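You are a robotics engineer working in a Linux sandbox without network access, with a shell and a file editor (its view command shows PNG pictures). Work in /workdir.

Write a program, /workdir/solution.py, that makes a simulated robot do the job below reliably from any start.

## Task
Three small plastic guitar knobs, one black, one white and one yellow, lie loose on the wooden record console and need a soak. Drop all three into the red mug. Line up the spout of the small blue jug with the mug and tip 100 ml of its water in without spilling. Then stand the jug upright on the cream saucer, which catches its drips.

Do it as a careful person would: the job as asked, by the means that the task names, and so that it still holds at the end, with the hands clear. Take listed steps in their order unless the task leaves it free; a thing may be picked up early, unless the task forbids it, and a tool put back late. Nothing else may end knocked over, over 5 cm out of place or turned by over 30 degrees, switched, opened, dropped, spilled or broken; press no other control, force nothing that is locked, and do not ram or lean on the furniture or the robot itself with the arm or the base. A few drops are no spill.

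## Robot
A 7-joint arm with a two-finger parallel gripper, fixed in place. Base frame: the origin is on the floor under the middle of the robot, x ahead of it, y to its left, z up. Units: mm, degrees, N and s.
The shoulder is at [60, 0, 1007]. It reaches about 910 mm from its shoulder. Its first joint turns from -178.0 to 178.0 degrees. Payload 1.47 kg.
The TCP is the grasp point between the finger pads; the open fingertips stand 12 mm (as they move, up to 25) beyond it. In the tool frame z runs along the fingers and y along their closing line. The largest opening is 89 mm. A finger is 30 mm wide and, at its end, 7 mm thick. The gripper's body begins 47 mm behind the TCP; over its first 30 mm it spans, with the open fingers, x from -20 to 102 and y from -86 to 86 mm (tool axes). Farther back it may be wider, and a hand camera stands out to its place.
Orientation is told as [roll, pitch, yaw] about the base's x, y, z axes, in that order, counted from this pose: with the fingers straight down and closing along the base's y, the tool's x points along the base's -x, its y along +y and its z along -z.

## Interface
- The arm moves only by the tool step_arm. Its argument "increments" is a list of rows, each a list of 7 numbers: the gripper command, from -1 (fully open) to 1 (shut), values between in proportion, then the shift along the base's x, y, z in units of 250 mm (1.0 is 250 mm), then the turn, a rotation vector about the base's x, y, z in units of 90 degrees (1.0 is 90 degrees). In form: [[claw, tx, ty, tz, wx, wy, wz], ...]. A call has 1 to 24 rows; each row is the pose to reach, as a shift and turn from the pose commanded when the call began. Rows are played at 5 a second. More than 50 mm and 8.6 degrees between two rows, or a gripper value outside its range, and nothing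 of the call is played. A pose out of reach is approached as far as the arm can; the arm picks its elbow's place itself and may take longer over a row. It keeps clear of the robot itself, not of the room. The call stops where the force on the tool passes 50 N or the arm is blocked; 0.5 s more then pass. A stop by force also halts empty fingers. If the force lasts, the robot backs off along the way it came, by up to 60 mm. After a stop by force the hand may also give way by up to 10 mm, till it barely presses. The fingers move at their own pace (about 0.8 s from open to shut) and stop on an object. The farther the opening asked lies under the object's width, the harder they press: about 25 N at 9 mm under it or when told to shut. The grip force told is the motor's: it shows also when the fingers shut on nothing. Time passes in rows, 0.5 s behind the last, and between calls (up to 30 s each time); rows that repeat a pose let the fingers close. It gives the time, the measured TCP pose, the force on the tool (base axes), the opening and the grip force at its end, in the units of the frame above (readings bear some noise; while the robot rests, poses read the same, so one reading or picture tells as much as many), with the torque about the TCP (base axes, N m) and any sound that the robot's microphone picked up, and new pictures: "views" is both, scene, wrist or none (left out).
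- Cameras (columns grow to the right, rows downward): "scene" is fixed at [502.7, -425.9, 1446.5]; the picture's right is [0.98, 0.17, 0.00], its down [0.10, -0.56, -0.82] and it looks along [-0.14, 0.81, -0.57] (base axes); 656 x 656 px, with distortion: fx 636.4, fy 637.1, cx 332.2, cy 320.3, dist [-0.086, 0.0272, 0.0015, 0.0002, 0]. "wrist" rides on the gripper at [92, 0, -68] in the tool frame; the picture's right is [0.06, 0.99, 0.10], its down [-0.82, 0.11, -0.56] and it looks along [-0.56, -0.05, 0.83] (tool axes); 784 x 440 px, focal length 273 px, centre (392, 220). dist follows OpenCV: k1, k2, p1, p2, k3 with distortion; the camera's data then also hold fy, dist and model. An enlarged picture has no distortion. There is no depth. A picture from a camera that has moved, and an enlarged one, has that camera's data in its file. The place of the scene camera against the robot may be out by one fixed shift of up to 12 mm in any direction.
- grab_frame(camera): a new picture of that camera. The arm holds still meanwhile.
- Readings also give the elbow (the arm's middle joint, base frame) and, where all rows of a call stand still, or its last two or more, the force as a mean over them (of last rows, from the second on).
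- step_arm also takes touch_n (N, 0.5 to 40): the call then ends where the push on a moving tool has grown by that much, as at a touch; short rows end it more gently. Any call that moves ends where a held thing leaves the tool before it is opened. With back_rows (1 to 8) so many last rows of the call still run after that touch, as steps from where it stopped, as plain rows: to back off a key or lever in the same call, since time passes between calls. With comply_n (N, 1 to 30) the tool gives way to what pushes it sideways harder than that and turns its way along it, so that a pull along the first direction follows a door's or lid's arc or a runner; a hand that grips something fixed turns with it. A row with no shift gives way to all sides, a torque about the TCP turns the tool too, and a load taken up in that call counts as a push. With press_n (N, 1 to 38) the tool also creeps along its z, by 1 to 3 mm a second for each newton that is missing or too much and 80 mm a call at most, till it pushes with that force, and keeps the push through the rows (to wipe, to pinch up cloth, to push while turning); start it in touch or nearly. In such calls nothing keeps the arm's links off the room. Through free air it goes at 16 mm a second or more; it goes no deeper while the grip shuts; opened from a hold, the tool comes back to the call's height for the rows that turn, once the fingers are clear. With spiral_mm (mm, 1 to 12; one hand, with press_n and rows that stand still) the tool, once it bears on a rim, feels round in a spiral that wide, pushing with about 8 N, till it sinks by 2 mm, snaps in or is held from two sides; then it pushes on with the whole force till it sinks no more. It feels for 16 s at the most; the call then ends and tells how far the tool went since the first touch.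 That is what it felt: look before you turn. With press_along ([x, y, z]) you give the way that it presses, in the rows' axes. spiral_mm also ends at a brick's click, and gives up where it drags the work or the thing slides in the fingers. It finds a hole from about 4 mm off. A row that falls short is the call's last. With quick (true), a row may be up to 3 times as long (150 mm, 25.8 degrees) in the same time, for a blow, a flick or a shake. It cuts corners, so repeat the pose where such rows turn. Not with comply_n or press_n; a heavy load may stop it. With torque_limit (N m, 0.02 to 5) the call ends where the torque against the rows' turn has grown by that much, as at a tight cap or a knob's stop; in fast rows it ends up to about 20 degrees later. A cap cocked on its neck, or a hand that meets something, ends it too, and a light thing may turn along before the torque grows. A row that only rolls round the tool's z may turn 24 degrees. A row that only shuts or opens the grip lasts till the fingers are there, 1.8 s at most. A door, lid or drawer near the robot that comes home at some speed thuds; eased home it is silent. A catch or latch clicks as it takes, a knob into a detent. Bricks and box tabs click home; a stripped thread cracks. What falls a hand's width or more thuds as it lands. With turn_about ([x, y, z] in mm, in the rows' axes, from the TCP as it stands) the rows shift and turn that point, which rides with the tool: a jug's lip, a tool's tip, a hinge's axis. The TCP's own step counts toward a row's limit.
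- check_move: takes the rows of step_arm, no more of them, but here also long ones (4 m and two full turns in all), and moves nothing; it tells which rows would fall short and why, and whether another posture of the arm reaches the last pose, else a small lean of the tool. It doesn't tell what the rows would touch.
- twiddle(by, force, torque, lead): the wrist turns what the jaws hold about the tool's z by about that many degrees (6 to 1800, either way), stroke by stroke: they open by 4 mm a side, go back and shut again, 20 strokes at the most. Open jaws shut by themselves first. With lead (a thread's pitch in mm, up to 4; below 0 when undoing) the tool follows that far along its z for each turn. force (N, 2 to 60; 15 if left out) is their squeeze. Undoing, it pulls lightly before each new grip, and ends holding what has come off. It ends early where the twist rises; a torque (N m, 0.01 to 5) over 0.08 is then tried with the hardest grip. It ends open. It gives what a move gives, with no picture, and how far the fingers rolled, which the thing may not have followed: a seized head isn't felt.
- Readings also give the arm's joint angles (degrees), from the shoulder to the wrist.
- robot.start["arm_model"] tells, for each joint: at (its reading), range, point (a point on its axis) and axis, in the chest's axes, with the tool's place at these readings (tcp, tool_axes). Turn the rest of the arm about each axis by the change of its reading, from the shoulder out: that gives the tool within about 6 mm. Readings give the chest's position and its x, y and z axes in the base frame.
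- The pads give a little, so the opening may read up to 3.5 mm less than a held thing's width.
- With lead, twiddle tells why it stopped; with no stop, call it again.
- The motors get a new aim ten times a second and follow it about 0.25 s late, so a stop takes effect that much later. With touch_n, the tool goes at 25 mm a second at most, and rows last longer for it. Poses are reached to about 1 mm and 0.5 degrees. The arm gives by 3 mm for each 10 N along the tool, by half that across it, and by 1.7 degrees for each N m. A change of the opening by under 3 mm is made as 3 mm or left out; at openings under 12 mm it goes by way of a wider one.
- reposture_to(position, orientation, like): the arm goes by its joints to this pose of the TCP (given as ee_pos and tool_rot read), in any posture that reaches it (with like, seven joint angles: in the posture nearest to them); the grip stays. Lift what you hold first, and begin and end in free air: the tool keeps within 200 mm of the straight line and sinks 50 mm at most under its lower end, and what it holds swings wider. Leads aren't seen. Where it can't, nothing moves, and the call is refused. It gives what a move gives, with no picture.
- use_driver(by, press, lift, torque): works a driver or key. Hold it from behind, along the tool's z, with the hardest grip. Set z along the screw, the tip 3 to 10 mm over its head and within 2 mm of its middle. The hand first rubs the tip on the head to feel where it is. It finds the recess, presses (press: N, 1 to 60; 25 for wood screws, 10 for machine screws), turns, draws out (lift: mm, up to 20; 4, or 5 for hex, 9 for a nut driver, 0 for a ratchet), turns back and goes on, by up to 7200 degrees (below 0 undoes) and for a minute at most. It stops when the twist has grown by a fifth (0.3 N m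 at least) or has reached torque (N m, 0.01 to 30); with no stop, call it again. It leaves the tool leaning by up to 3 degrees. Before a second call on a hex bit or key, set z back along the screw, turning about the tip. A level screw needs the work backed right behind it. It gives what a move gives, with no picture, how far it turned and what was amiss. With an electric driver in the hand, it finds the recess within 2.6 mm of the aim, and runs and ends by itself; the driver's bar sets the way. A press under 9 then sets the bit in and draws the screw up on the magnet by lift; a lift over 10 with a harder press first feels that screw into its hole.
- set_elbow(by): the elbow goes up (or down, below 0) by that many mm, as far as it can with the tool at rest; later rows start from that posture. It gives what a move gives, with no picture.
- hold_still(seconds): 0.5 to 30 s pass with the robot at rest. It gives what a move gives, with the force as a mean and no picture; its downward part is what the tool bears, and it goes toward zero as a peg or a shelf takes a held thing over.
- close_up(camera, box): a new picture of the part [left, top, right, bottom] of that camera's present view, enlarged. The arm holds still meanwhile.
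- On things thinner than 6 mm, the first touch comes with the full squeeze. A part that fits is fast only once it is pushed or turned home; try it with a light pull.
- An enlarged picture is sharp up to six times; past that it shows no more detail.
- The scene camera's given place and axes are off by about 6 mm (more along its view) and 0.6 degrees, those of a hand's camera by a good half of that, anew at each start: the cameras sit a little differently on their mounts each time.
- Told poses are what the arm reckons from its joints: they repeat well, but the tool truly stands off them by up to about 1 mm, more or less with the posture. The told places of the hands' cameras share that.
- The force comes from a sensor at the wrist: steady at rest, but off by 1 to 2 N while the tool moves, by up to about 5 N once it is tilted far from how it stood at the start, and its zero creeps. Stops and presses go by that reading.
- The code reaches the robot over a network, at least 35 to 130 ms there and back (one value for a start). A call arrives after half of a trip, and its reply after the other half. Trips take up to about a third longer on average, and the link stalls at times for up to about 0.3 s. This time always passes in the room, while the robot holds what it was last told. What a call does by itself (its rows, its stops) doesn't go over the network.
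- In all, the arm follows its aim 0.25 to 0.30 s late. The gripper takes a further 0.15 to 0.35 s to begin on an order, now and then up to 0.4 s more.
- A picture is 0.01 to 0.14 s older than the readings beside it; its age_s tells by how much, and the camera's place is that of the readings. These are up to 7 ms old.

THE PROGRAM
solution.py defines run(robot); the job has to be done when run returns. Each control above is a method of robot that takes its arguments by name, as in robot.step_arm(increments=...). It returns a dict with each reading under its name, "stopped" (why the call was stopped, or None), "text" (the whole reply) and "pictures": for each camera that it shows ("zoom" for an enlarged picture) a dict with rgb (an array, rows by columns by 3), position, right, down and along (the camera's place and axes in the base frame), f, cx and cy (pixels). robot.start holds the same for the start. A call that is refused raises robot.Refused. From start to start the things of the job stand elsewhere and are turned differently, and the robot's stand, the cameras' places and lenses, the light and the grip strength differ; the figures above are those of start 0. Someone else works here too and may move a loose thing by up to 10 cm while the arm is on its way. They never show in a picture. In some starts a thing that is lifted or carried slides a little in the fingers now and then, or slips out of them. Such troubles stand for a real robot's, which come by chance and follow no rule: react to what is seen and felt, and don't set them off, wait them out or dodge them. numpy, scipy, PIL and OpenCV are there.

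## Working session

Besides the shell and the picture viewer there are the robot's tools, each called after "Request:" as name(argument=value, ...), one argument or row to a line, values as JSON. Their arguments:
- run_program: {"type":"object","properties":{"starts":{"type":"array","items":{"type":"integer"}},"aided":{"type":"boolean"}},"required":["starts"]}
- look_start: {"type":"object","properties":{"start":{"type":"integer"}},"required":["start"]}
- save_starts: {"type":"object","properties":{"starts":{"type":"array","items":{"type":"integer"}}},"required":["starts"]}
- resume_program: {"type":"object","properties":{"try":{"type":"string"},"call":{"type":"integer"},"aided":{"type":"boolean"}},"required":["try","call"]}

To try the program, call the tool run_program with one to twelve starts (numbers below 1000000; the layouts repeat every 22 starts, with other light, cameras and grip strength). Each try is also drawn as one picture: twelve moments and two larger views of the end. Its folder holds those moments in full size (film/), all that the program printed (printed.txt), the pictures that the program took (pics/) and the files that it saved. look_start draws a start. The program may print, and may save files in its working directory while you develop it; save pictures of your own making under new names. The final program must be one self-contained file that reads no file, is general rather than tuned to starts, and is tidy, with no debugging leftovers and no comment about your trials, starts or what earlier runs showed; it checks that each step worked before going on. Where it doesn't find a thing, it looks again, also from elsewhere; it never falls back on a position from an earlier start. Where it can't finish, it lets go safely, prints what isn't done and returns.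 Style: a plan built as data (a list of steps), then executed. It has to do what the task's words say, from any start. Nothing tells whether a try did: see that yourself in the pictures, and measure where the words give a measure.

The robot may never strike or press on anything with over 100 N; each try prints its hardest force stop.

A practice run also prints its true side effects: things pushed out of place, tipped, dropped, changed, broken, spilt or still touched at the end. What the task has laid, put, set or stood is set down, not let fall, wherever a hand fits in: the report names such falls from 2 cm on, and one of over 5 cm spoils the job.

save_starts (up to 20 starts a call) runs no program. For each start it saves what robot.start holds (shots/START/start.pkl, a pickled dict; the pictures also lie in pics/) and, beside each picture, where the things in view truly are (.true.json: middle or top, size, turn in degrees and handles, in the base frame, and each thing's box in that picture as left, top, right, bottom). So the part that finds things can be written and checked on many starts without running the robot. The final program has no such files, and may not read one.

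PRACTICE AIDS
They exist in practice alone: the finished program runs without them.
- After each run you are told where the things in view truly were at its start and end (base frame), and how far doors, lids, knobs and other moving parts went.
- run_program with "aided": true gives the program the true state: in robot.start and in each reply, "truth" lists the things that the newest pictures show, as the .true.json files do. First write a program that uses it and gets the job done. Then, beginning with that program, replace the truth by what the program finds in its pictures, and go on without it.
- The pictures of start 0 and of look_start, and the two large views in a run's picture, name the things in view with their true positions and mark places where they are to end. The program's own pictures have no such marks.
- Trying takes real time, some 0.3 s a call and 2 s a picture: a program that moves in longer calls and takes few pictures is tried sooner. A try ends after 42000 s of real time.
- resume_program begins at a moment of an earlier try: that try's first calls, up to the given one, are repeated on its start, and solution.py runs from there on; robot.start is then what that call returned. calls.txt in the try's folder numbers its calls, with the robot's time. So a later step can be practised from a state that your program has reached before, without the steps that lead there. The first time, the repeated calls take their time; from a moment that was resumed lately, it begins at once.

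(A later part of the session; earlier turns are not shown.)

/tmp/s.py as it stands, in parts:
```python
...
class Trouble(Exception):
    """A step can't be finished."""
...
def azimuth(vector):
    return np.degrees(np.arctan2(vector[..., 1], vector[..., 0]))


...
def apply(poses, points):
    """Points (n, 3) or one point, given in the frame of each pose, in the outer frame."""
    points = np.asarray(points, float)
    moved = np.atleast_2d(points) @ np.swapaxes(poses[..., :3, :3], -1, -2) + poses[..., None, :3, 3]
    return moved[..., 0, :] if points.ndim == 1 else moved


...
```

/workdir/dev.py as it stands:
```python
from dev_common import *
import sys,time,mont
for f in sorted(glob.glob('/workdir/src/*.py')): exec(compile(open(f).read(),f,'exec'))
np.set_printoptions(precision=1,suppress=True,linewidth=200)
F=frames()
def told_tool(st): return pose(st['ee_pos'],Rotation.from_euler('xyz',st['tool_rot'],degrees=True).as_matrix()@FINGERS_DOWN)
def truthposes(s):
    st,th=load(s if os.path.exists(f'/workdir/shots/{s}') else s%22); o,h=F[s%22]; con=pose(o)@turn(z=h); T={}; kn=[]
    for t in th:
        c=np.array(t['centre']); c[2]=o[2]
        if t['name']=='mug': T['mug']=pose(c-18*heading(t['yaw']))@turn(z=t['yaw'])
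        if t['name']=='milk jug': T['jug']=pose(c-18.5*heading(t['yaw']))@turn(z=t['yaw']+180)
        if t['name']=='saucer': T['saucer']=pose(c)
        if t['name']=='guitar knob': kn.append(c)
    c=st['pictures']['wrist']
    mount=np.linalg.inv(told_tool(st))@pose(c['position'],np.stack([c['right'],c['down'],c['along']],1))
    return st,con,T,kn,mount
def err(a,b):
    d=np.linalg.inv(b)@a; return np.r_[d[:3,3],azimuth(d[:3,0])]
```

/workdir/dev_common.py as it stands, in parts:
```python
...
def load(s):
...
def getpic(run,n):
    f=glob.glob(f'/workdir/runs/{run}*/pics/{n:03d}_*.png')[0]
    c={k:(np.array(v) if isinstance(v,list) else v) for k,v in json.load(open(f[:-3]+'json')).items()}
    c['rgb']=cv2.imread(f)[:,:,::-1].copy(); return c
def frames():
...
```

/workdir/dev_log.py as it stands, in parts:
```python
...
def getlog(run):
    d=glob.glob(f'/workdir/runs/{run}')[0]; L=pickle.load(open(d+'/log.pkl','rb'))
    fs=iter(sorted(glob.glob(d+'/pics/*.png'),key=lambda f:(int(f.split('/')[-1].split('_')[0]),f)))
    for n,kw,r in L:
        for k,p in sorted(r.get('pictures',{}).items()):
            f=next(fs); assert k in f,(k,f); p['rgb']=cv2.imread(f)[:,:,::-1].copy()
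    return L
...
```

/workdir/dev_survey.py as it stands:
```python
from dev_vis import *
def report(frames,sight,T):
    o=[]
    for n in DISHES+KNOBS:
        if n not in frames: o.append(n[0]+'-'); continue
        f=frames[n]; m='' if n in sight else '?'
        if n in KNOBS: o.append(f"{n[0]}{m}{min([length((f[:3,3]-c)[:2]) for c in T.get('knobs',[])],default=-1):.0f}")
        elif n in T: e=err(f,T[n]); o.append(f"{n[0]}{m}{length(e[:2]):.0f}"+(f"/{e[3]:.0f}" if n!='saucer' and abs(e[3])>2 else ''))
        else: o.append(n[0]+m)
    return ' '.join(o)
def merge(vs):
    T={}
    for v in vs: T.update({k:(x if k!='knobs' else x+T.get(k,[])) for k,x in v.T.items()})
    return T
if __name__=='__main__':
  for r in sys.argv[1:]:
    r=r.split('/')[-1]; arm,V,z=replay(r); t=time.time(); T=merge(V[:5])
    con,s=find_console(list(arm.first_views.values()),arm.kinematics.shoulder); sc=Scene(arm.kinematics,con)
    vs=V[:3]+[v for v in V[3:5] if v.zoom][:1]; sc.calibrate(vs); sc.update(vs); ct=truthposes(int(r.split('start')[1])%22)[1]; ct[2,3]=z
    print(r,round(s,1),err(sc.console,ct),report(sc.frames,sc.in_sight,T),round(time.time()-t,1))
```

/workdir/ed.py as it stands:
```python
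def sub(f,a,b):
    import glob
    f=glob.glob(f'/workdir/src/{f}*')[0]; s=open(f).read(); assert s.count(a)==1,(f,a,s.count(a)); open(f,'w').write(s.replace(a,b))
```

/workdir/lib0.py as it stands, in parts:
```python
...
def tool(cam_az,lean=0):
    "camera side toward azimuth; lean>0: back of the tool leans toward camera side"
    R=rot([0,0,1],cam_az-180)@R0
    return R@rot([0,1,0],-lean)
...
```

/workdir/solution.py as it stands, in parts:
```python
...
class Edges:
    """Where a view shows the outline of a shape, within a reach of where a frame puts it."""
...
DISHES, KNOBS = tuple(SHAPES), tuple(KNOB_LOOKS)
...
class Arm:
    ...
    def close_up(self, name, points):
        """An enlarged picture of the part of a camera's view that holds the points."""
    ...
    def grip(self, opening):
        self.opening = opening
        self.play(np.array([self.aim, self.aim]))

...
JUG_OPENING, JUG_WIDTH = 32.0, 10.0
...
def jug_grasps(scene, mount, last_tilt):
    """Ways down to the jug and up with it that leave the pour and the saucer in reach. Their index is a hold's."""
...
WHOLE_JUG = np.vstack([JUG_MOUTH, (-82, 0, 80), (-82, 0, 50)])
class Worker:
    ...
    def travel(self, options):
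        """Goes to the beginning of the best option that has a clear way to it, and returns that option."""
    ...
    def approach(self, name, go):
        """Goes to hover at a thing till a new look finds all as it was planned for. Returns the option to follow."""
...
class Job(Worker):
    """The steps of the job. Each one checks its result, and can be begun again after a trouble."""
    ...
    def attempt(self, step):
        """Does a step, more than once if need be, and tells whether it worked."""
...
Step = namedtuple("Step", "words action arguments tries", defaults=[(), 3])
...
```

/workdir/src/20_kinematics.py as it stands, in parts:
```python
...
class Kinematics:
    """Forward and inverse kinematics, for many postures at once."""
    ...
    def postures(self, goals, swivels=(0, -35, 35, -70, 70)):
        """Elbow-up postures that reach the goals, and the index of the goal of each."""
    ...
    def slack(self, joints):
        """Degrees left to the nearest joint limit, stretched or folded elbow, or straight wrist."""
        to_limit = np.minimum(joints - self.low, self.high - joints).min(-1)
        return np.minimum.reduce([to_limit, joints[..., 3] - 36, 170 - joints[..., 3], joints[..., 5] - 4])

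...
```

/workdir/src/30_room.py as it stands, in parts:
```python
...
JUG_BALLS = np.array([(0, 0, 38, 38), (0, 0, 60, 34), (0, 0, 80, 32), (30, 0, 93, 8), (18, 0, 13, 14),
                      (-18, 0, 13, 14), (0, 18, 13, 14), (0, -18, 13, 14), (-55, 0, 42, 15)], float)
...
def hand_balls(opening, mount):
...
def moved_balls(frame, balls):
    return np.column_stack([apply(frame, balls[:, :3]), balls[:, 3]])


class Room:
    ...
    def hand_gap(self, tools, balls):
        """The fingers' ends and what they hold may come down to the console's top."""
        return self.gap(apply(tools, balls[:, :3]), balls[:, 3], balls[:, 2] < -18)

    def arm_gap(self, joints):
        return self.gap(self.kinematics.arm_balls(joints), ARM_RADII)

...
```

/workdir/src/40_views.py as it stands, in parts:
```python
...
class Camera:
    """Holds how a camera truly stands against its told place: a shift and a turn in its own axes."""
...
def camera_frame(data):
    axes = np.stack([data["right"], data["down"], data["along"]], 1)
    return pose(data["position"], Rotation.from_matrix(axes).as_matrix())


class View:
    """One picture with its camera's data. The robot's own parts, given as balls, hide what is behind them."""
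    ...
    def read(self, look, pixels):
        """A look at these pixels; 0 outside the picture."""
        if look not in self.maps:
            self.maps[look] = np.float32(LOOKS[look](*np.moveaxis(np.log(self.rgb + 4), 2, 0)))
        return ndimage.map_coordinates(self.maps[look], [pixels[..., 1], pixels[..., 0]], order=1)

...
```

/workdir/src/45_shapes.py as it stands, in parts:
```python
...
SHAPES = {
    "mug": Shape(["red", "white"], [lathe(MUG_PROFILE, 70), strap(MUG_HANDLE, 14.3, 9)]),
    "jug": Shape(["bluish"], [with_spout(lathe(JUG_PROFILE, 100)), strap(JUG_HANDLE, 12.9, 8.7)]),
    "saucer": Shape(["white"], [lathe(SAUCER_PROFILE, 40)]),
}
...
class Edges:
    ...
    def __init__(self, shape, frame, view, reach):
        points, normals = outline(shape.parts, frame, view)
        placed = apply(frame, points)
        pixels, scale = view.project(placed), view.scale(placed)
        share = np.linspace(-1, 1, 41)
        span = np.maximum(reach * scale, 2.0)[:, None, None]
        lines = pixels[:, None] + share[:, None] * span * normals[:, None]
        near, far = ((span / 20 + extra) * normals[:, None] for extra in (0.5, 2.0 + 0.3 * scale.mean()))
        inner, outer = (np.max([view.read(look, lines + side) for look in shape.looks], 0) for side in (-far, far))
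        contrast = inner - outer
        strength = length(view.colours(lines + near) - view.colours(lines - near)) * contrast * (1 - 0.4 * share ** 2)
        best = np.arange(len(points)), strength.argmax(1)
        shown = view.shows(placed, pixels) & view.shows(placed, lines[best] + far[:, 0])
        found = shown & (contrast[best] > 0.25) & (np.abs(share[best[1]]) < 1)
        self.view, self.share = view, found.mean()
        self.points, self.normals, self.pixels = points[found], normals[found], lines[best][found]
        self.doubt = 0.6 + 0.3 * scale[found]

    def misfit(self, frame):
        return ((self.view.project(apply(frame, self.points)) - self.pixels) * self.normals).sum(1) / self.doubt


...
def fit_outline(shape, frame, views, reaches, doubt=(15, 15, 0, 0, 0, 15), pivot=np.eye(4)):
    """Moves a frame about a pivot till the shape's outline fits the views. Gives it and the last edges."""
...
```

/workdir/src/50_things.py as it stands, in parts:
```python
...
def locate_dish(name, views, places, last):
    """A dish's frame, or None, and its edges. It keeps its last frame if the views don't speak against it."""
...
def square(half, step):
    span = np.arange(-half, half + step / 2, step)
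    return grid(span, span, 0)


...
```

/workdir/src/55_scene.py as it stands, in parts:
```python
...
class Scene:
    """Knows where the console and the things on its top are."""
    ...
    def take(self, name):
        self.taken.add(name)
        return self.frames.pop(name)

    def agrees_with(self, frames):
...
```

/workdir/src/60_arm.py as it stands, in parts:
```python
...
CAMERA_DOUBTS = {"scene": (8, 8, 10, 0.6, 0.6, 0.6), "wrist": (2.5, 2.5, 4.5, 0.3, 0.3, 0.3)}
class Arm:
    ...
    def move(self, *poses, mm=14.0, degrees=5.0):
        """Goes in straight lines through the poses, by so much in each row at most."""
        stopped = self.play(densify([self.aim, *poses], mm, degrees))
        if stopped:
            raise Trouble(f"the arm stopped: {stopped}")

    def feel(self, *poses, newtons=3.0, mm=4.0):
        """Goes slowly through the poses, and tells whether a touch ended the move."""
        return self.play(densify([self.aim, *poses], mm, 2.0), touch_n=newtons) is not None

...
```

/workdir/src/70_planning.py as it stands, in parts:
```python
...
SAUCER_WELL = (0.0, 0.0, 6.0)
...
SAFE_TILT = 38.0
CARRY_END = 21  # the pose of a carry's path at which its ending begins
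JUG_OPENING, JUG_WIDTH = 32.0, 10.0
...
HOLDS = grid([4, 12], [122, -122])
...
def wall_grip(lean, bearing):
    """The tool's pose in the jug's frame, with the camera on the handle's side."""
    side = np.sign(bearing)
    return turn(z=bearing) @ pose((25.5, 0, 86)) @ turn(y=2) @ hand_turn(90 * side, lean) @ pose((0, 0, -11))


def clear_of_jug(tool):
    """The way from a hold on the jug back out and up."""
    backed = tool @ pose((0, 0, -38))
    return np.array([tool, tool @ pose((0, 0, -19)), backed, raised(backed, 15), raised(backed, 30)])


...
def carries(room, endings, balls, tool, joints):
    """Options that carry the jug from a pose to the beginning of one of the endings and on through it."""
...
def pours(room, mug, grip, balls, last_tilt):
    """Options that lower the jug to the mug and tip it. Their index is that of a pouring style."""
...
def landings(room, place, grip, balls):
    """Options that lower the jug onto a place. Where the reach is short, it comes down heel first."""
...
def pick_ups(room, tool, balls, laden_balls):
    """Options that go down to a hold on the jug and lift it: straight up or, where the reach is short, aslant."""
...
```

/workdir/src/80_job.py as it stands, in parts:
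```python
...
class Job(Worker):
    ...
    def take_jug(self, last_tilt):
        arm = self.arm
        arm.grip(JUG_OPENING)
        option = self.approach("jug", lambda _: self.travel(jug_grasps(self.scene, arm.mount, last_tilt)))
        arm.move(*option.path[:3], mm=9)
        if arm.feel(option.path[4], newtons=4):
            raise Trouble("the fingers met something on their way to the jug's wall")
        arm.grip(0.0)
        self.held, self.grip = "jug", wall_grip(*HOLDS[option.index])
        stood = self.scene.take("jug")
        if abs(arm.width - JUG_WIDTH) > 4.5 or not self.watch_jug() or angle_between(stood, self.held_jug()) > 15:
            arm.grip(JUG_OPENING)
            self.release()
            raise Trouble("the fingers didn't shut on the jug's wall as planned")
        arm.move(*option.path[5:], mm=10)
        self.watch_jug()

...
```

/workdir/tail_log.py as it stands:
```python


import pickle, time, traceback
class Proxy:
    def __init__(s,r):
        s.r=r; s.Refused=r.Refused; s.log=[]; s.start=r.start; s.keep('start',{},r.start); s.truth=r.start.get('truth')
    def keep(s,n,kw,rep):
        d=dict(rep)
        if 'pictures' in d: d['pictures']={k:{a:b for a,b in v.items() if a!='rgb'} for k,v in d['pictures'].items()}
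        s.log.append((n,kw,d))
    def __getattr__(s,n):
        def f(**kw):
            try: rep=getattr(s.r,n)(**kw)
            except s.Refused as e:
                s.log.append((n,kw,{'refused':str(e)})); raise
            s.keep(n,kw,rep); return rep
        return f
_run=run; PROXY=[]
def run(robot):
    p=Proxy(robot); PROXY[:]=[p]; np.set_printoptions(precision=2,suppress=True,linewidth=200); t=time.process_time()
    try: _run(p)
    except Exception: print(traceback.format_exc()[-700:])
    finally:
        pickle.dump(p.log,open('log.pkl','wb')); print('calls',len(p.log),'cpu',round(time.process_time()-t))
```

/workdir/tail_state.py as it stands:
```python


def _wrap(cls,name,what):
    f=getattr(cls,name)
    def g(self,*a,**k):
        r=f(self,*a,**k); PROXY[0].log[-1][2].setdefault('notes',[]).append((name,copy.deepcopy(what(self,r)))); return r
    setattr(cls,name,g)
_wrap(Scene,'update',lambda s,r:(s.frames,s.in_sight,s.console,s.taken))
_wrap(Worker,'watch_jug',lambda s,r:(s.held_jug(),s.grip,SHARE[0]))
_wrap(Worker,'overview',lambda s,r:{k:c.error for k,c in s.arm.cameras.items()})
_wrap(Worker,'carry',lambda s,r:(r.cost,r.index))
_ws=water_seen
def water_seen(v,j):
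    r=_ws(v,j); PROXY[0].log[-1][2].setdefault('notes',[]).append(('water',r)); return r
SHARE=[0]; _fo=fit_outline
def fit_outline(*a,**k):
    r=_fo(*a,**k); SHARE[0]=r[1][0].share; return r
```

View /workdir/v/a.png

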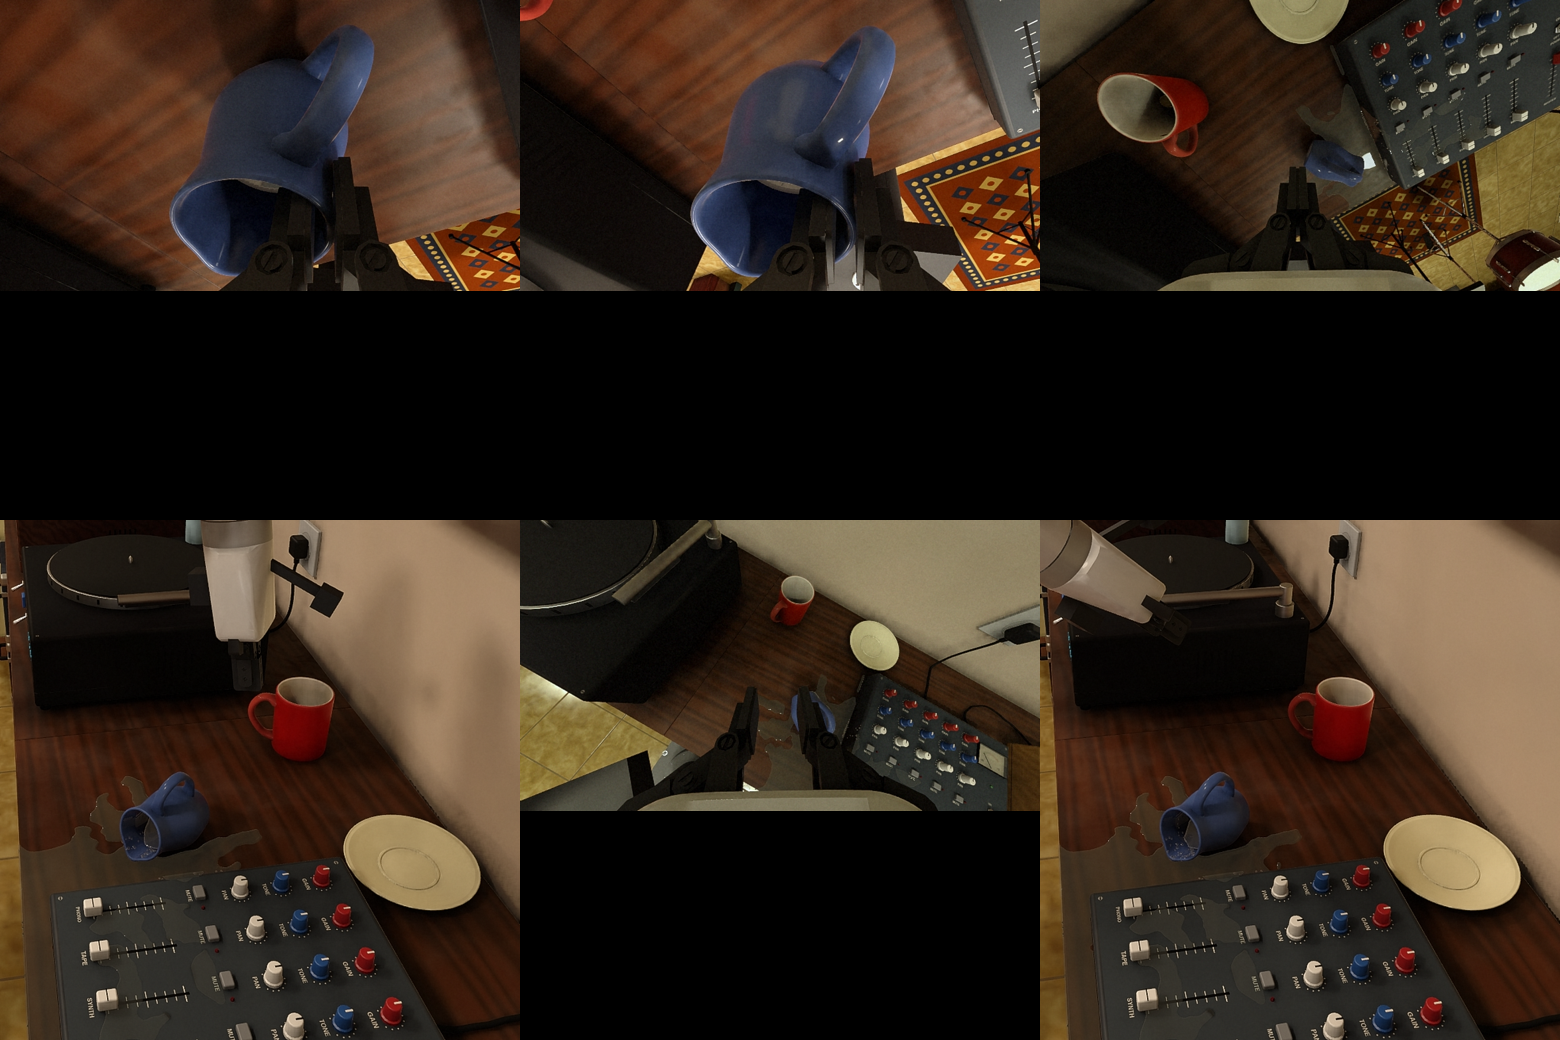

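```bash
cd /workdir && cat dev_log.py dev_run.py dev_common.py; cat runs/037_start306/pics/088_wrist.json; sed -n '100,163p' runs/037_start306/calls.txt | awk '{printf "%s:%s ",$1,substr($4,1,4)}'; ls runs/037_start306/pics | grep wrist.png | tr '\n' ' '; ls runs/*/log.pkl | tail -40 | cut -d/ -f2 | tr '\n' ' '
```

```text
from dev import *
def getlog(run):
    d=glob.glob(f'/workdir/runs/{run}')[0]; L=pickle.load(open(d+'/log.pkl','rb'))
    fs=iter(sorted(glob.glob(d+'/pics/*.png'),key=lambda f:(int(f.split('/')[-1].split('_')[0]),f)))
    for n,kw,r in L:
        for k,p in sorted(r.get('pictures',{}).items()):
            f=next(fs); assert k in f,(k,f); p['rgb']=cv2.imread(f)[:,:,::-1].copy()
    return L
def show(L,a=0,b=999):
    for i,(n,kw,r) in list(enumerate(L))[a:b]:
        j=[(t['centre'],t['yaw'],t['tilt']) for t in r.get('truth',[]) if t['name']=='milk jug']
        print(i,n[:6],kw.get('camera',len(kw.get('increments',[]))),*(r[k] for k in ('time_s','ee_pos','tool_rot','width','gripper_force','contact_force','stopped','refused') if r.get(k) is not None),*(j if r.get('pictures') else []))
def pics(L,idx,cols=3,w=600):
    mont.mont([list(L[i][2]['pictures'].values())[0]['rgb'][:,:,::-1].copy() for i in idx],'/workdir/v/m.jpg',cols,w,[str(i) for i in idx])
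if __name__=='__main__':
    L=getlog(sys.argv[1]); a,b=int(sys.argv[2]),int(sys.argv[3]); show(L,a,b)
    idx=[i for i in range(a,min(b,len(L))) if L[i][2].get('pictures')]
    if idx: pics(L,idx[:12],4 if len(idx)>6 else 3,440 if len(idx)>6 else 560)
import re
from dev_survey import *
def tr(r,z):
    T={}
    for t in r.get('truth',[]):
        c=np.array(t['centre']); c[2]=z
        if t['name']=='mug': T['mug']=pose(c-18*heading(t['yaw']))@turn(z=t['yaw'])
        if t['name']=='milk jug': T['jug']=pose(c-18.5*heading(t['yaw']))@turn(z=t['yaw']+180); T['raw']=t
        if t['name']=='saucer': T['saucer']=pose(c)
        if t['name']=='guitar knob': T.setdefault('knobs',[]).append(c)
    return T
if __name__=='__main__':
 for d in sorted(glob.glob(f'runs/{sys.argv[1]}')):
  L=pickle.load(open(d+'/log.pkl','rb')); a,b=(int(sys.argv[2]),int(sys.argv[3])) if len(sys.argv)>2 else (0,0); o=[]; print(d)
  for i,(n,kw,r) in enumerate(L):
    if b and not a<=i<b: continue
    if b and n not in('grab_frame','close_up') or r.get('refused') or (r.get('stopped') and 'as much as' not in r['stopped']):
        o.append('\n'+' '.join([str(i),n[:6],str(len(kw.get('increments',[]))),*(str(r[k])[:60] for k in ('time_s','ee_pos','tool_rot','width','contact_force','stopped','refused','sound') if r.get(k) is not None)]))
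    for k,x in r.get('notes',[]):
        if k=='update':
            T=tr(L[i-1][2],0); U=tr(r,0); U['knobs']=U.get('knobs',[])+T.get('knobs',[]); T.update(U)
            w=[q for q,nm in zip(report(x[0],x[1],T).split(),DISHES+KNOBS) if nm not in x[3] and (len(x[1])>1 or nm in x[1] or not x[1]) and (b or not re.fullmatch(r'[mjs][0-3]?|[bwy]\??(-1|[0-3])',q))]
            if w: o.append(f"{i}:"+','.join(w))
        if k=='watch_jug':
            t=tr(r,0).get('raw'); o.append(f"{i}:H{tilt_of(x[0]):.1f}"+(f"/{t['tilt']} e{length(apply(x[0],(-18.5,0,50))-t['centre']):.0f}" if t else '')+f" s{x[-1]:.2f}")
        if k in('water','carry'): o.append(f"{i}:{k}{np.round(x,1) if x is not None else x}")
  print(' '.join(o))
import pickle, json, numpy as np, glob, os
def load(s):
    st=pickle.load(open(f'/workdir/shots/{s}/start.pkl','rb'))
    th={}
    things=[]
    for c in ('scene','wrist'):
        for t in json.load(open(f'/workdir/shots/{s}/pics/000_{c}.true.json'))['things']:
            k=(t['name'],tuple(t['centre']))
            if k not in th:
                th[k]=dict(t); things.append(th[k])
            if 'box' in t: th[k]['box_'+c]=t['box']
    return st,things
import cv2
def proj(c,P):
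    d=np.asarray(P,float)-c['position']; z=d@c['along']; x=d@c['right']/z; y=d@c['down']/z
    if 'dist' in c:
        k1,k2,p1,p2,k3=c['dist']; r=x*x+y*y; k=1+k1*r+k2*r*r+k3*r**3
        x,y=x*k+2*p1*x*y+p2*(r+2*x*x),y*k+p1*(r+2*y*y)+2*p2*x*y
    return np.stack([c['cx']+c['f']*x,c['cy']+c.get('fy',c['f'])*y],-1)
def rect(c,o,ex,ey,xr,yr,s,grid=10):
    X,Y=np.meshgrid(np.arange(xr[0],xr[1],1/s),np.arange(yr[1],yr[0],-1/s))
    uv=proj(c,np.array(o)+X[...,None]*np.array(ex)+Y[...,None]*np.array(ey)).astype(np.float32)
    im=cv2.remap(np.ascontiguousarray(c['rgb'][:,:,::-1]),uv[...,0],uv[...,1],cv2.INTER_LINEAR)
    if grid:
        ov=im.copy()
        for x in range(int(np.ceil(xr[0]/grid))*grid,xr[1],grid): cv2.line(ov,(int((x-xr[0])*s),0),(int((x-xr[0])*s),9999),(0,255,0)); cv2.putText(im,str(x),(int((x-xr[0])*s),10),0,.35,(255,255,255))
        for y in range(int(np.ceil(yr[0]/grid))*grid,yr[1],grid): cv2.line(ov,(0,int((yr[1]-y)*s)),(9999,int((yr[1]-y)*s)),(0,255,0)); cv2.putText(im,str(y),(0,int((yr[1]-y)*s)),0,.35,(255,255,255))
        im=cv2.addWeighted(im,.75,ov,.25,0)
    return im
def getpic(run,n):
    f=glob.glob(f'/workdir/runs/{run}*/pics/{n:03d}_*.png')[0]
    c={k:(np.array(v) if isinstance(v,list) else v) for k,v in json.load(open(f[:-3]+'json')).items()}
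    c['rgb']=cv2.imread(f)[:,:,::-1].copy(); return c
def frames():
    "console frame (origin xyz, heading of v in deg) for each layout"
    if os.path.exists('/workdir/frames.pkl'): return pickle.load(open('/workdir/frames.pkl','rb'))
    P={}
    for s in range(40):
        st,th=load(s); d=P.setdefault(s%22,{})
        for t in th:
            if t['name'].startswith(('mixer','record washer')): d[t['name']]=np.array(t['centre'][:2])
            if t['name']=='mug': d['z']=t['foot_top_z'][0]
    d=P[0]; o=d['mixer phono fader']; ref={}
    a=np.radians(41.4); v=np.array([np.cos(a),np.sin(a)]); u=np.array([-v[1],v[0]])
    for k,p in d.items():
        if k!='z': ref[k]=complex((p-o)@v,(p-o)@u)
    F={}
    for it in range(4):
        acc={}
        for s,d in P.items():
            ks=[k for k in d if k in ref]
            if len(ks)<(4 if it==0 else 2): continue
            A=np.array([ref[k] for k in ks]); B=np.array([complex(*d[k]) for k in ks])
            r=((B-B.mean())*np.conj(A-A.mean())).sum(); r/=abs(r); t=B.mean()-r*A.mean()
            F[s]=(np.array([t.real,t.imag,d['z']]),np.degrees(np.angle(r)))
            for k,p in d.items():
                if k!='z': acc.setdefault(k,[]).append((complex(*p)-t)/r)
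        ref={k:np.mean(v) for k,v in acc.items()}
    print({k:(round(v.real),round(v.imag)) for k,v in ref.items()})
    pickle.dump(F,open('/workdir/frames.pkl','wb')); return F
{"position": [642.7, 160.8, 984.5], "right": [0.1735, -0.9847, -0.0162], "down": [-0.8056, -0.1514, 0.5728], "along": [-0.5665, -0.0864, -0.8195], "f": 232.6, "cx": 392.0, "cy": 220.0, "age_s": 0.04}100:grab 101:clos 102:step 103:step 104:hold 105:step 106:grab 107:clos 108:step 109:repo 110:grab 111:clos 112:repo 113:grab 114:clos 115:step 116:step 117:hold 118:step 119:grab 120:clos 121:step 122:repo 123:grab 124:clos 125:repo 126:grab 127:clos 128:repo 129:grab 130:clos 131:repo 132:grab 133:clos 134:repo 135:grab 136:clos 137:repo 138:grab 139:clos 140:repo 141:grab 142:clos 143:repo 144:grab 145:clos 146:step 147:step 148:hold 149:step 150:grab 151:clos 152:step 153:repo 154:grab 155:clos 156:step 157:step 158:hold 159:step 160:grab 161:clos 162:repo 163:grab 000_wrist.png 002_wrist.png 005_wrist.png 007_wrist.png 012_wrist.png 022_wrist.png 027_wrist.png 035_wrist.png 045_wrist.png 050_wrist.png 058_wrist.png 069_wrist.png 074_wrist.png 088_wrist.png 101_wrist.png 105_wrist.png 109_wrist.png 112_wrist.png 116_wrist.png 119_wrist.png 123_wrist.png 129_wrist.png 134_wrist.png 137_wrist.png 144_wrist.png 148_wrist.png 152_wrist.png 155_wrist.png 159_wrist.png 162_wrist.png 165_wrist.png 169_wrist.png 172_wrist.png 179_wrist.png 183_wrist.png 190_wrist.png 193_wrist.png 023_start101 023_start102 023_start104 023_start108 023_start113 024_start101 025_start101 026_start101 027_start101 028_start101 029_start101 030_start220 030_start221 030_start222 030_start223 030_start224 030_start225 030_start226 030_start227 031_start226 031_start228 031_start229 031_start230 031_start231 031_start232 031_start233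 031_start234 032_start235 032_start236 032_start237 033_start238 033_start239 034_start238 034_start239 034_start3 035_start239 035_start3 036_start224 036_start239 036_start3 
```

```bash
cd /workdir && cat > dev_upright.py <<'E'
from dev import *
src=open('src/45_shapes.py').read().replace("self.view, self.share = view, found.mean()","self.view, self.share, self.shown = view, found.mean(), shown.sum()")
exec(src)
def one(run,n,s,xy=None):
    st,con,T,kn,mount=truthposes(s%22)
    c=getpic(run,n); cam=camera_frame(c); tool=cam@np.linalg.inv(mount)
    v=View(c,Camera('wrist',CAMERA_DOUBTS['wrist']),moved_balls(tool,hand_balls(32,mount))+(0,0,0,5))
    p=apply(tool,(0,0,38)); p[2]=tool[2,3]-68-97
    f,e=locate_dish('jug',[v],p+square(50,5),None)
    if f is None: return None
    f,(e,)=fit_outline(SHAPES['jug'],f,[v],(5,2.5),(5,5,2,0,0,5))
    return round(e.share,2), round(len(e.points)/e.shown,2), round((abs(e.misfit(f))<1.5).sum()/e.shown,2)
for n in (123,137,172,183): print('toppled',n,one('037_start306',n,306))
for d in sorted(glob.glob('runs/03[0167]_*')):
    fs=sorted(glob.glob(d+'/pics/*.json')); nm=[f.split('/')[-1][:-5].split('_') for f in fs]
    k=[i for i in range(len(nm)-5) if [x[1][0] for x in nm[i:i+7]]==list('zzzwzzz')]
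    if k: print(d[5:],one(d[5:],int(nm[k[0]+3][0]),int(d.split('start')[1])))
E
python dev_upright.py
```

```text
toppled 123 (np.float64(0.4), np.float64(0.4), np.float64(0.19))
toppled 137 None
toppled 172 None
toppled 183 None
030_start220 (np.float64(0.84), np.float64(0.9), np.float64(0.78))
030_start221 (np.float64(0.91), np.float64(1.0), np.float64(0.99))
030_start222 (np.float64(0.77), np.float64(0.77), np.float64(0.66))
030_start223 (np.float64(0.95), np.float64(0.95), np.float64(0.89))
030_start224 (np.float64(0.68), np.float64(0.71), np.float64(0.48))
030_start225 (np.float64(0.35), np.float64(0.44), np.float64(0.34))
031_start226 (np.float64(0.86), np.float64(0.99), np.float64(0.96))
031_start228 (np.float64(0.91), np.float64(1.0), np.float64(0.98))
031_start229 (np.float64(0.99), np.float64(0.99), np.float64(0.97))
031_start230 (np.float64(0.99), np.float64(0.99), np.float64(0.94))
031_start231 (np.float64(0.68), np.float64(0.99), np.float64(0.92))
031_start232 (np.float64(0.92), np.float64(0.99), np.float64(0.95))
031_start233 (np.float64(0.94), np.float64(1.0), np.float64(0.98))
031_start234 (np.float64(0.81), np.float64(0.92), np.float64(0.84))
036_start224 (np.float64(0.69), np.float64(0.7), np.float64(0.45))
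036_start239 (np.float64(0.91), np.float64(0.99), np.float64(0.96))
036_start3 (np.float64(0.88), np.float64(0.98), np.float64(0.96))
037_start301 (np.float64(0.85), np.float64(0.95), np.float64(0.95))
037_start302 (np.float64(0.86), np.float64(0.86), np.float64(0.83))
037_start303 (np.float64(0.88), np.float64(0.97), np.float64(0.85))
037_start304 (np.float64(0.95), np.float64(0.95), np.float64(0.94))
037_start305 (np.float64(0.83), np.float64(1.0), np.float64(0.93))
037_start306 (np.float64(0.47), np.float64(0.52), np.float64(0.41))
037_start307 (np.float64(0.86), np.float64(1.0), np.float64(0.98))
```

```bash
cd /workdir && cp solution.py solution_037.py && cat src/*.py tail_state.py tail_log.py > solution.py
```

```text
(no output)
```

Request:
run_program(
  starts=[306],
  aided=true,
)

```text
start 306: the program ran to its end; ended at 209 s after 129 calls; force stops 0; side effects: none; picture: runs/038_start306/film.png
truly, at the start (base frame, mm): guitar knob middle [358.0, 132.0, 768.0], turned -18.0 degrees; mug middle [595.0, 413.0, 809.0], turned -159.0 degrees; guitar knob middle [391.0, 235.0, 768.0], turned -115.0 degrees; guitar knob middle [361.0, 354.0, 768.0], turned -93.0 degrees; milk jug middle [558.0, 166.0, 811.0], turned -23.0 degrees; saucer middle [802.0, 250.0, 771.0], turned -122.0 degrees; record washer felt lips middle [361.0, 448.0, 924.0], slid to -0.0 (shut 0.0, open 4.0); record washer suction arm middle [405.0, 484.0, 930.0], turned to 0.0 degrees (shut 0.0, open 50.0); disc case middle [503.0, 607.0, 1344.0], turned -51.0 degrees; disc case middle [487.0, 624.0, 1344.0], turned -51.0 degrees; disc case middle [478.0, 633.0, 1344.0], turned -51.0 degrees; record washer platter middle [236.0, 585.0, 904.0], turned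 to -0.0 degrees (shut 0.0, open 360.0); disc case middle [457.0, 661.0, 1344.0], turned -51.0 degrees; disc case middle [468.0, 655.0, 1344.0], turned -51.0 degrees; disc case middle [444.0, 681.0, 1344.0], turned -51.0 degrees; disc case middle [432.0, 687.0, 1344.0], turned -51.0 degrees
truly, at the end (base frame, mm): mug middle [595.0, 413.0, 809.0], turned -159.0 degrees; milk jug middle [777.0, 235.0, 817.0], turned -132.0 degrees; saucer middle [802.0, 250.0, 771.0], turned -122.0 degrees; record washer felt lips middle [361.0, 448.0, 924.0], slid to -0.0 (shut 0.0, open 4.0); record washer suction arm middle [405.0, 484.0, 930.0], turned to 0.0 degrees (shut 0.0, open 50.0); mixer phono mute button middle [625.0, 50.0, 819.0], slid to -0.0 (shut 0.0, open 3.0); mixer phono fader middle [543.0, -23.0, 824.0], slid to 0.0 (shut 0.0, open 70.0); mixer phono pan knob middle [661.0, 73.0, 826.0], turned to 135.0 degrees (shut 0.0, open 270.0); mixer phono tone knob middle [695.0, 101.0, 826.0], turned to 135.0 degrees (shut 0.0, open 270.0); mixer tape mute button middle [658.0, 10.0, 819.0], slid to -0.0 (shut 0.0, open 3.0); mixer phono gain knob middle [729.0, 129.0, 826.0], turned to 135.0 degrees (shut 0.0, open 270.0); mixer tape fader middle [576.0, -63.0, 824.0], slid to 0.0 (shut 0.0, open 70.0); mixer tape pan knob middle [694.0, 33.0, 826.0], turned to 135.0 degrees (shut 0.0, open 270.0); mixer tape tone knob middle [728.0, 61.0, 826.0], turned to 135.0 degrees (shut 0.0, open 270.0); mixer tape gain knob middle [762.0, 89.0, 826.0], turned to 135.0 degrees (shut 0.0, open 270.0); mixer synth mute button middle [691.0, -30.0, 819.0], slid to -0.0 (shut 0.0, open 3.0)
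truly, parts that move: record washer felt lips slides from 0 (shut) to 4 (open) mm: -0 at the start, -0 to -0 on the way, -0 at the end; record washer suction arm turns from 0 (shut) to 50 (open) degrees: 0 at the start, 0 to 0 on the way, 0 at the end; record washer platter turns from 0 (shut) to 360 (open) degrees: -0 at the start, -0 to -0 on the way, -0 at the end; mixer phono mute button slides from 0 (shut) to 3 (open) mm: -0 at the start, -0 to -0 on the way, -0 at the end; mixer phono fader slides from 0 (shut) to 70 (open) mm: 0 at the start, 0 to 0 on the way, 0 at the end; mixer phono pan knob turns from 0 (shut) to 270 (open) degrees: 135 at the start, 135 to 135 on the way, 135 at the end; mixer phono tone knob turns from 0 (shut) to 270 (open) degrees: 135 at the start, 135 to 135 on the way, 135 at the end; mixer phono gain knob turns from 0 (shut) to 270 (open) degrees: 135 at the start, 135 to 135 on the way, 135 at the end
Trying to drop the yellow knob into the mug: the arm stopped: the held thing left the tool; the commanded pose is now the measured one.
The jug held 146 ml; 106 ml were poured.
calls 130 cpu 18
```

```bash
cd /workdir && cat tail_dev.py | head -40; cat > tail_resume.py <<'E'


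import pickle
def resumed(robot):
    st=dict(robot.start); old=pickle.load(open('/workdir/shots/0/start.pkl','rb'))
    st.setdefault('arm_model',old['arm_model'])
    st['pictures']={c:robot.grab_frame(camera=c)['pictures'][c] for c in('scene','wrist')}
    robot.start=st
E
python - <<'E'
from ed import sub
sub('45','''        self.view, self.share = view, found.mean()
''','''        self.view, self.share, self.lacking = view, found.mean(), (shown & ~found).mean()
''')
E
cat > tail_t.py <<'E'
def run(robot):
    resumed(robot)
    job=Job(robot); arm=job.arm
    f=job.find; job.find=lambda *n:f(*[k for k in n if k in DISHES])
    print(job.attempt(Step('survey',Job.survey,(),1))); job.scene.taken|=set(KNOBS)
    for k in range(4):
        try:
            arm.grip(JUG_OPENING)
            job.approach("jug", lambda _: job.travel(jug_grasps(job.scene, arm.mount, 75)))
            jug=job.scene.frames['jug']; v=arm.close_up('wrist',apply(jug,WHOLE_JUG)); e=Edges(SHAPES['jug'],jug,v,2.5); print(e.share,e.lacking)
            job.scene.frames.pop('jug')
        except Trouble as t: print(t)
E
cat src/*.py tail_resume.py tail_t.py tail_state.py tail_log.py > solution.py
cat > dev_upright.py <<'E'
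from dev_log import *
for d in sorted(glob.glob('runs/03[0168]_*')):
    L=getlog(d[5:]); st=L[0][2]; mount=np.linalg.inv(told_tool(st))@camera_frame(st['pictures']['wrist'])
    for i,(n,kw,r) in enumerate(L):
        N=dict(r.get('notes',[]))
        if 'overview' in N: E=N['overview']
        if 'update' in N: U=N['update']; iu=i
        if 'watch_jug' in N: break
    else: continue
    r=L[iu-1][2]; cam=Camera('wrist',None); cam.error=E['wrist']; tool=camera_frame(r['pictures']['wrist'])@np.linalg.inv(mount)
    v=View(r['pictures']['wrist'],cam,moved_balls(tool,hand_balls(32,mount))+(0,0,0,3))
    o=[]
    for reach in (2.5,4):
        e=Edges(SHAPES['jug'],U[0]['jug'],v,reach); o+=[e.share,e.lacking]
    print(d[5:],' '.join(f'{x:.2f}' for x in o))
E
python dev_upright.py
```

```text
_drop=Job.drop_knob
def _drop2(self,name):
    _drop(self,name)
    try: self.arm.grip(MAX_OPENING); self.look_into("mug",10)
    except Trouble as e: print('dev',e)
PLAN=[s._replace(action=_drop2) if s.action is _drop else s for s in PLAN]
030_start220 0.85 0.10 0.85 0.10
030_start221 0.94 0.00 0.94 0.00
030_start222 0.91 0.01 0.90 0.02
030_start223 0.90 0.02 0.90 0.02
030_start224 0.93 0.00 0.93 0.00
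030_start225 0.92 0.03 0.92 0.02
030_start227 0.90 0.00 0.90 0.00
031_start226 0.91 0.01 0.91 0.01
031_start228 0.92 0.00 0.92 0.00
031_start229 0.93 0.00 0.93 0.00
031_start230 0.94 0.02 0.94 0.02
031_start231 0.92 0.00 0.92 0.00
031_start232 0.94 0.00 0.94 0.00
031_start233 0.93 0.00 0.92 0.00
031_start234 0.93 0.00 0.93 0.00
036_start224 0.93 0.00 0.93 0.00
036_start239 0.93 0.00 0.93 0.00
036_start3 0.91 0.02 0.91 0.02
038_start306 0.91 0.00 0.91 0.00
```

Request:
resume_program(
  try="037_start306",
  call=84,
  aided=true,
)

```text
start 306: the program ran to its end; ended at 244 s after 77 calls; force stops 0; side effects: milk jug tipped; spilled 111 ml or g; milk jug was dropped, not set down; something was spilt; picture: runs/039_start306/film.png
truly, at the start (base frame, mm): guitar knob middle [358.0, 132.0, 768.0], turned -18.0 degrees; mug middle [595.0, 413.0, 809.0], turned -159.0 degrees; guitar knob middle [391.0, 235.0, 768.0], turned -115.0 degrees; guitar knob middle [361.0, 354.0, 768.0], turned -93.0 degrees; milk jug middle [558.0, 166.0, 811.0], turned -23.0 degrees; saucer middle [802.0, 250.0, 771.0], turned -122.0 degrees; record washer felt lips middle [361.0, 448.0, 924.0], slid to -0.0 (shut 0.0, open 4.0); record washer suction arm middle [405.0, 484.0, 930.0], turned to 0.0 degrees (shut 0.0, open 50.0); disc case middle [503.0, 607.0, 1344.0], turned -51.0 degrees; disc case middle [487.0, 624.0, 1344.0], turned -51.0 degrees; disc case middle [478.0, 633.0, 1344.0], turned -51.0 degrees; record washer platter middle [236.0, 585.0, 904.0], turned to -0.0 degrees (shut 0.0, open 360.0); disc case middle [457.0, 661.0, 1344.0], turned -51.0 degrees; disc case middle [468.0, 655.0, 1344.0], turned -51.0 degrees; disc case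 middle [444.0, 681.0, 1344.0], turned -51.0 degrees; disc case middle [432.0, 687.0, 1344.0], turned -51.0 degrees
truly, at the end (base frame, mm): mug middle [595.0, 413.0, 809.0], turned -159.0 degrees; milk jug middle [542.0, 153.0, 817.0], turned 37.0 degrees; saucer middle [802.0, 250.0, 771.0], turned -122.0 degrees; mixer phono mute button middle [625.0, 50.0, 819.0], slid to -0.0 (shut 0.0, open 3.0); mixer phono pan knob middle [661.0, 73.0, 826.0], turned to 135.0 degrees (shut 0.0, open 270.0); mixer phono tone knob middle [695.0, 101.0, 826.0], turned to 135.0 degrees (shut 0.0, open 270.0); mixer phono gain knob middle [729.0, 129.0, 826.0], turned to 135.0 degrees (shut 0.0, open 270.0); mixer phono fader middle [543.0, -23.0, 824.0], slid to 0.0 (shut 0.0, open 70.0); mixer tape mute button middle [658.0, 10.0, 819.0], slid to -0.0 (shut 0.0, open 3.0); mixer tape pan knob middle [694.0, 33.0, 826.0], turned to 135.0 degrees (shut 0.0, open 270.0); mixer tape tone knob middle [728.0, 61.0, 826.0], turned to 135.0 degrees (shut 0.0, open 270.0); mixer tape gain knob middle [762.0, 89.0, 826.0], turned to 135.0 degrees (shut 0.0, open 270.0); mixer tape fader middle [576.0, -63.0, 824.0], slid to 0.0 (shut 0.0, open 70.0); mixer synth mute button middle [691.0, -30.0, 819.0], slid to -0.0 (shut 0.0, open 3.0); mixer synth pan knob middle [727.0, -7.0, 826.0], turned to 135.0 degrees (shut 0.0, open 270.0); mixer synth tone knob middle [761.0, 21.0, 826.0], turned to 135.0 degrees (shut 0.0, open 270.0)
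truly, parts that move: record washer felt lips slides from 0 (shut) to 4 (open) mm: -0 at the start, -0 to -0 on the way, -0 at the end; record washer suction arm turns from 0 (shut) to 50 (open) degrees: 0 at the start, 0 to 0 on the way, 0 at the end; record washer platter turns from 0 (shut) to 360 (open) degrees: -0 at the start, -0 to -0 on the way, -0 at the end; mixer phono mute button slides from 0 (shut) to 3 (open) mm: -0 at the start, -0 to -0 on the way, -0 at the end; mixer phono pan knob turns from 0 (shut) to 270 (open) degrees: 135 at the start, 135 to 135 on the way, 135 at the end; mixer phono fader slides from 0 (shut) to 70 (open) mm: 0 at the start, 0 to 0 on the way, 0 at the end; mixer phono tone knob turns from 0 (shut) to 270 (open) degrees: 135 at the start, 135 to 135 on the way, 135 at the end; mixer phono gain knob turns from 0 (shut) to 270 (open) degrees: 135 at the start, 135 to 135 on the way, 135 at the end
True
0.12380952380952381 0.8
0.1346153846153846 0.7692307692307693
0.14423076923076922 0.7596153846153846
0.11428571428571428 0.8
calls 78 cpu 32
```

```bash
cd /workdir && python - <<'E'
from ed import sub
sub('45','''        self.view, self.share, self.lacking = view, found.mean(), (shown & ~found).mean()
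''','''        self.view, self.share = view, found.mean()
''')
sub('80','''        arm.move(*option.path[:3], mm=9)
        if arm.feel(option.path[4], newtons=4):
''','''        stood = self.scene.frames["jug"]
        if Edges(SHAPES["jug"], stood, arm.close_up("wrist", apply(stood, WHOLE_JUG)), 3).share < 0.45:
            raise Trouble("the jug doesn't stand upright")
        arm.move(*option.path[:3], mm=9)
        if arm.feel(option.path[4], newtons=4):
''')
sub('80','''        stood = self.scene.take("jug")
''','''        self.scene.take("jug")
''')
sub('55','''        return self.frames.pop(name)
''','''        del self.frames[name]
''')
E
cat > t.py <<'E'
from dev_log import *
for run in ('036_start239','036_start3','036_start224'):
    L=pickle.load(open(f'runs/{run}/log.pkl','rb')); st=L[0][2]; mount=np.linalg.inv(told_tool(st))@camera_frame(st['pictures']['wrist'])
    U=[x for n,kw,r in L for k,x in r.get('notes',[]) if k=='update'][-1]
    K=Kinematics(st); scene=Scene(K,U[2]); scene.frames=U[0]
    jug, mug, saucer = (scene.frames[name] for name in ("jug", "mug", "saucer"))
    print(run,jug[:3,3],saucer[:3,3],azimuth(jug[:3,0]))
    room, beyond = scene.room("jug"), scene.room("jug", "saucer")
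    for hold in HOLDS:
        grip = wall_grip(*hold)
        balls = np.vstack([hand_balls(JUG_WIDTH, mount), moved_balls(np.linalg.inv(grip), JUG_BALLS)])
        grasps = pick_ups(room, jug @ grip, hand_balls(JUG_OPENING, mount), balls)
        tippings = pours(room, mug, grip, balls, SAFE_TILT)
        stands = landings(beyond, apply(saucer, SAUCER_WELL), grip, balls)
        C=[carries(room, tippings, balls, g.path[-1], g.postures[-1]) for g in grasps[:3]]
        print(hold,len(grasps),len(tippings),len(stands),[len(c) for c in C],[len(carries(beyond, stands, balls, p.path[CARRY_END], p.postures[CARRY_END])) for c in C for p in c[:1]])
        P=clear_of_jug(jug@grip); J,ix=K.postures(P); print('   ',room.hand_gap(P,hand_balls(32,mount)),[ (i,round(K.slack(J[ix==i]).max(),1),round(room.arm_gap(J[ix==i]).max())) for i in set(ix.tolist())])
E
python t.py
```

```text
036_start239 [ 416.7 -625.3  760.4] [ 414.4 -624.9  760.4] 8.897254300247198
[  4. 122.] 0 671 212 [] []
    [50.5 53.8 54.5 51.9 36.9] [(0, np.float64(20.5), 71), (1, np.float64(18.7), 70), (2, np.float64(16.4), 64), (3, np.float64(13.9), 49), (4, np.float64(11.0), 34)]
[   4. -122.] 0 675 204 [] []
    [24.8 25.7 26.6 26.6 26.6] []
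[ 12. 122.] 0 674 227 [] []
    [49.2 54.  54.7 54.7 42.7] [(0, np.float64(14.4), 76), (1, np.float64(11.6), 76), (2, np.float64(8.1), 67), (3, np.float64(4.7), 52), (4, np.float64(0.0), 37)]
[  12. -122.] 0 689 228 [] []
    [38.1 41.4 44.8 44.8 42.7] [(0, np.float64(14.2), 77), (1, np.float64(14.0), 75), (2, np.float64(13.5), 73), (3, np.float64(11.0), 64), (4, np.float64(8.0), 49)]
036_start3 [668.6 355.  759.9] [669.1 354.9 753.4] 131.57580714821015
[  4. 122.] 0 186 249 [] []
    [57.  71.2 60.4 45.4 30.4] [(0, np.float64(18.4), 72), (1, np.float64(15.8), 72), (2, np.float64(12.6), 71), (3, np.float64(9.7), 60), (4, np.float64(6.1), 48)]
[   4. -122.] 0 182 249 [] []
    [57.  76.  60.4 45.4 30.4] []
[ 12. 122.] 0 46 246 [] []
    [55.7 69.6 66.2 51.2 36.2] []
[  12. -122.] 0 25 245 [] []
    [55.7 74.3 66.2 51.2 36.2] [(0, np.float64(-12.5), 90)]
036_start224 [627.7 397.7 775.8] [627.9 397.6 769.7] 100.1509048942183
[  4. 122.] 0 677 277 [] []
    [56.6 75.6 60.8 45.8 30.8] [(0, np.float64(33.6), 62), (1, np.float64(32.1), 61), (2, np.float64(30.2), 61), (3, np.float64(28.3), 60), (4, np.float64(26.2), 50)]
[   4. -122.] 0 684 277 [] []
    [56.6 75.6 60.8 45.8 30.8] [(0, np.float64(13.3), 74), (1, np.float64(11.0), 73), (2, np.float64(7.9), 62), (3, np.float64(4.0), 48), (4, np.float64(-1.7), 34)]
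[ 12. 122.] 0 690 261 [] []
    [55.3 73.9 66.6 51.6 36.6] [(0, np.float64(30.6), 65), (1, np.float64(28.8), 64), (2, np.float64(26.6), 63), (3, np.float64(24.6), 63), (4, np.float64(22.3), 52)]
[  12. -122.] 0 680 261 [] []
    [55.3 73.9 66.6 51.6 36.6] [(0, np.float64(30.7), 65), (1, np.float64(30.4), 63), (2, np.float64(29.8), 62), (3, np.float64(28.1), 62), (4, np.float64(26.1), 61)]
```

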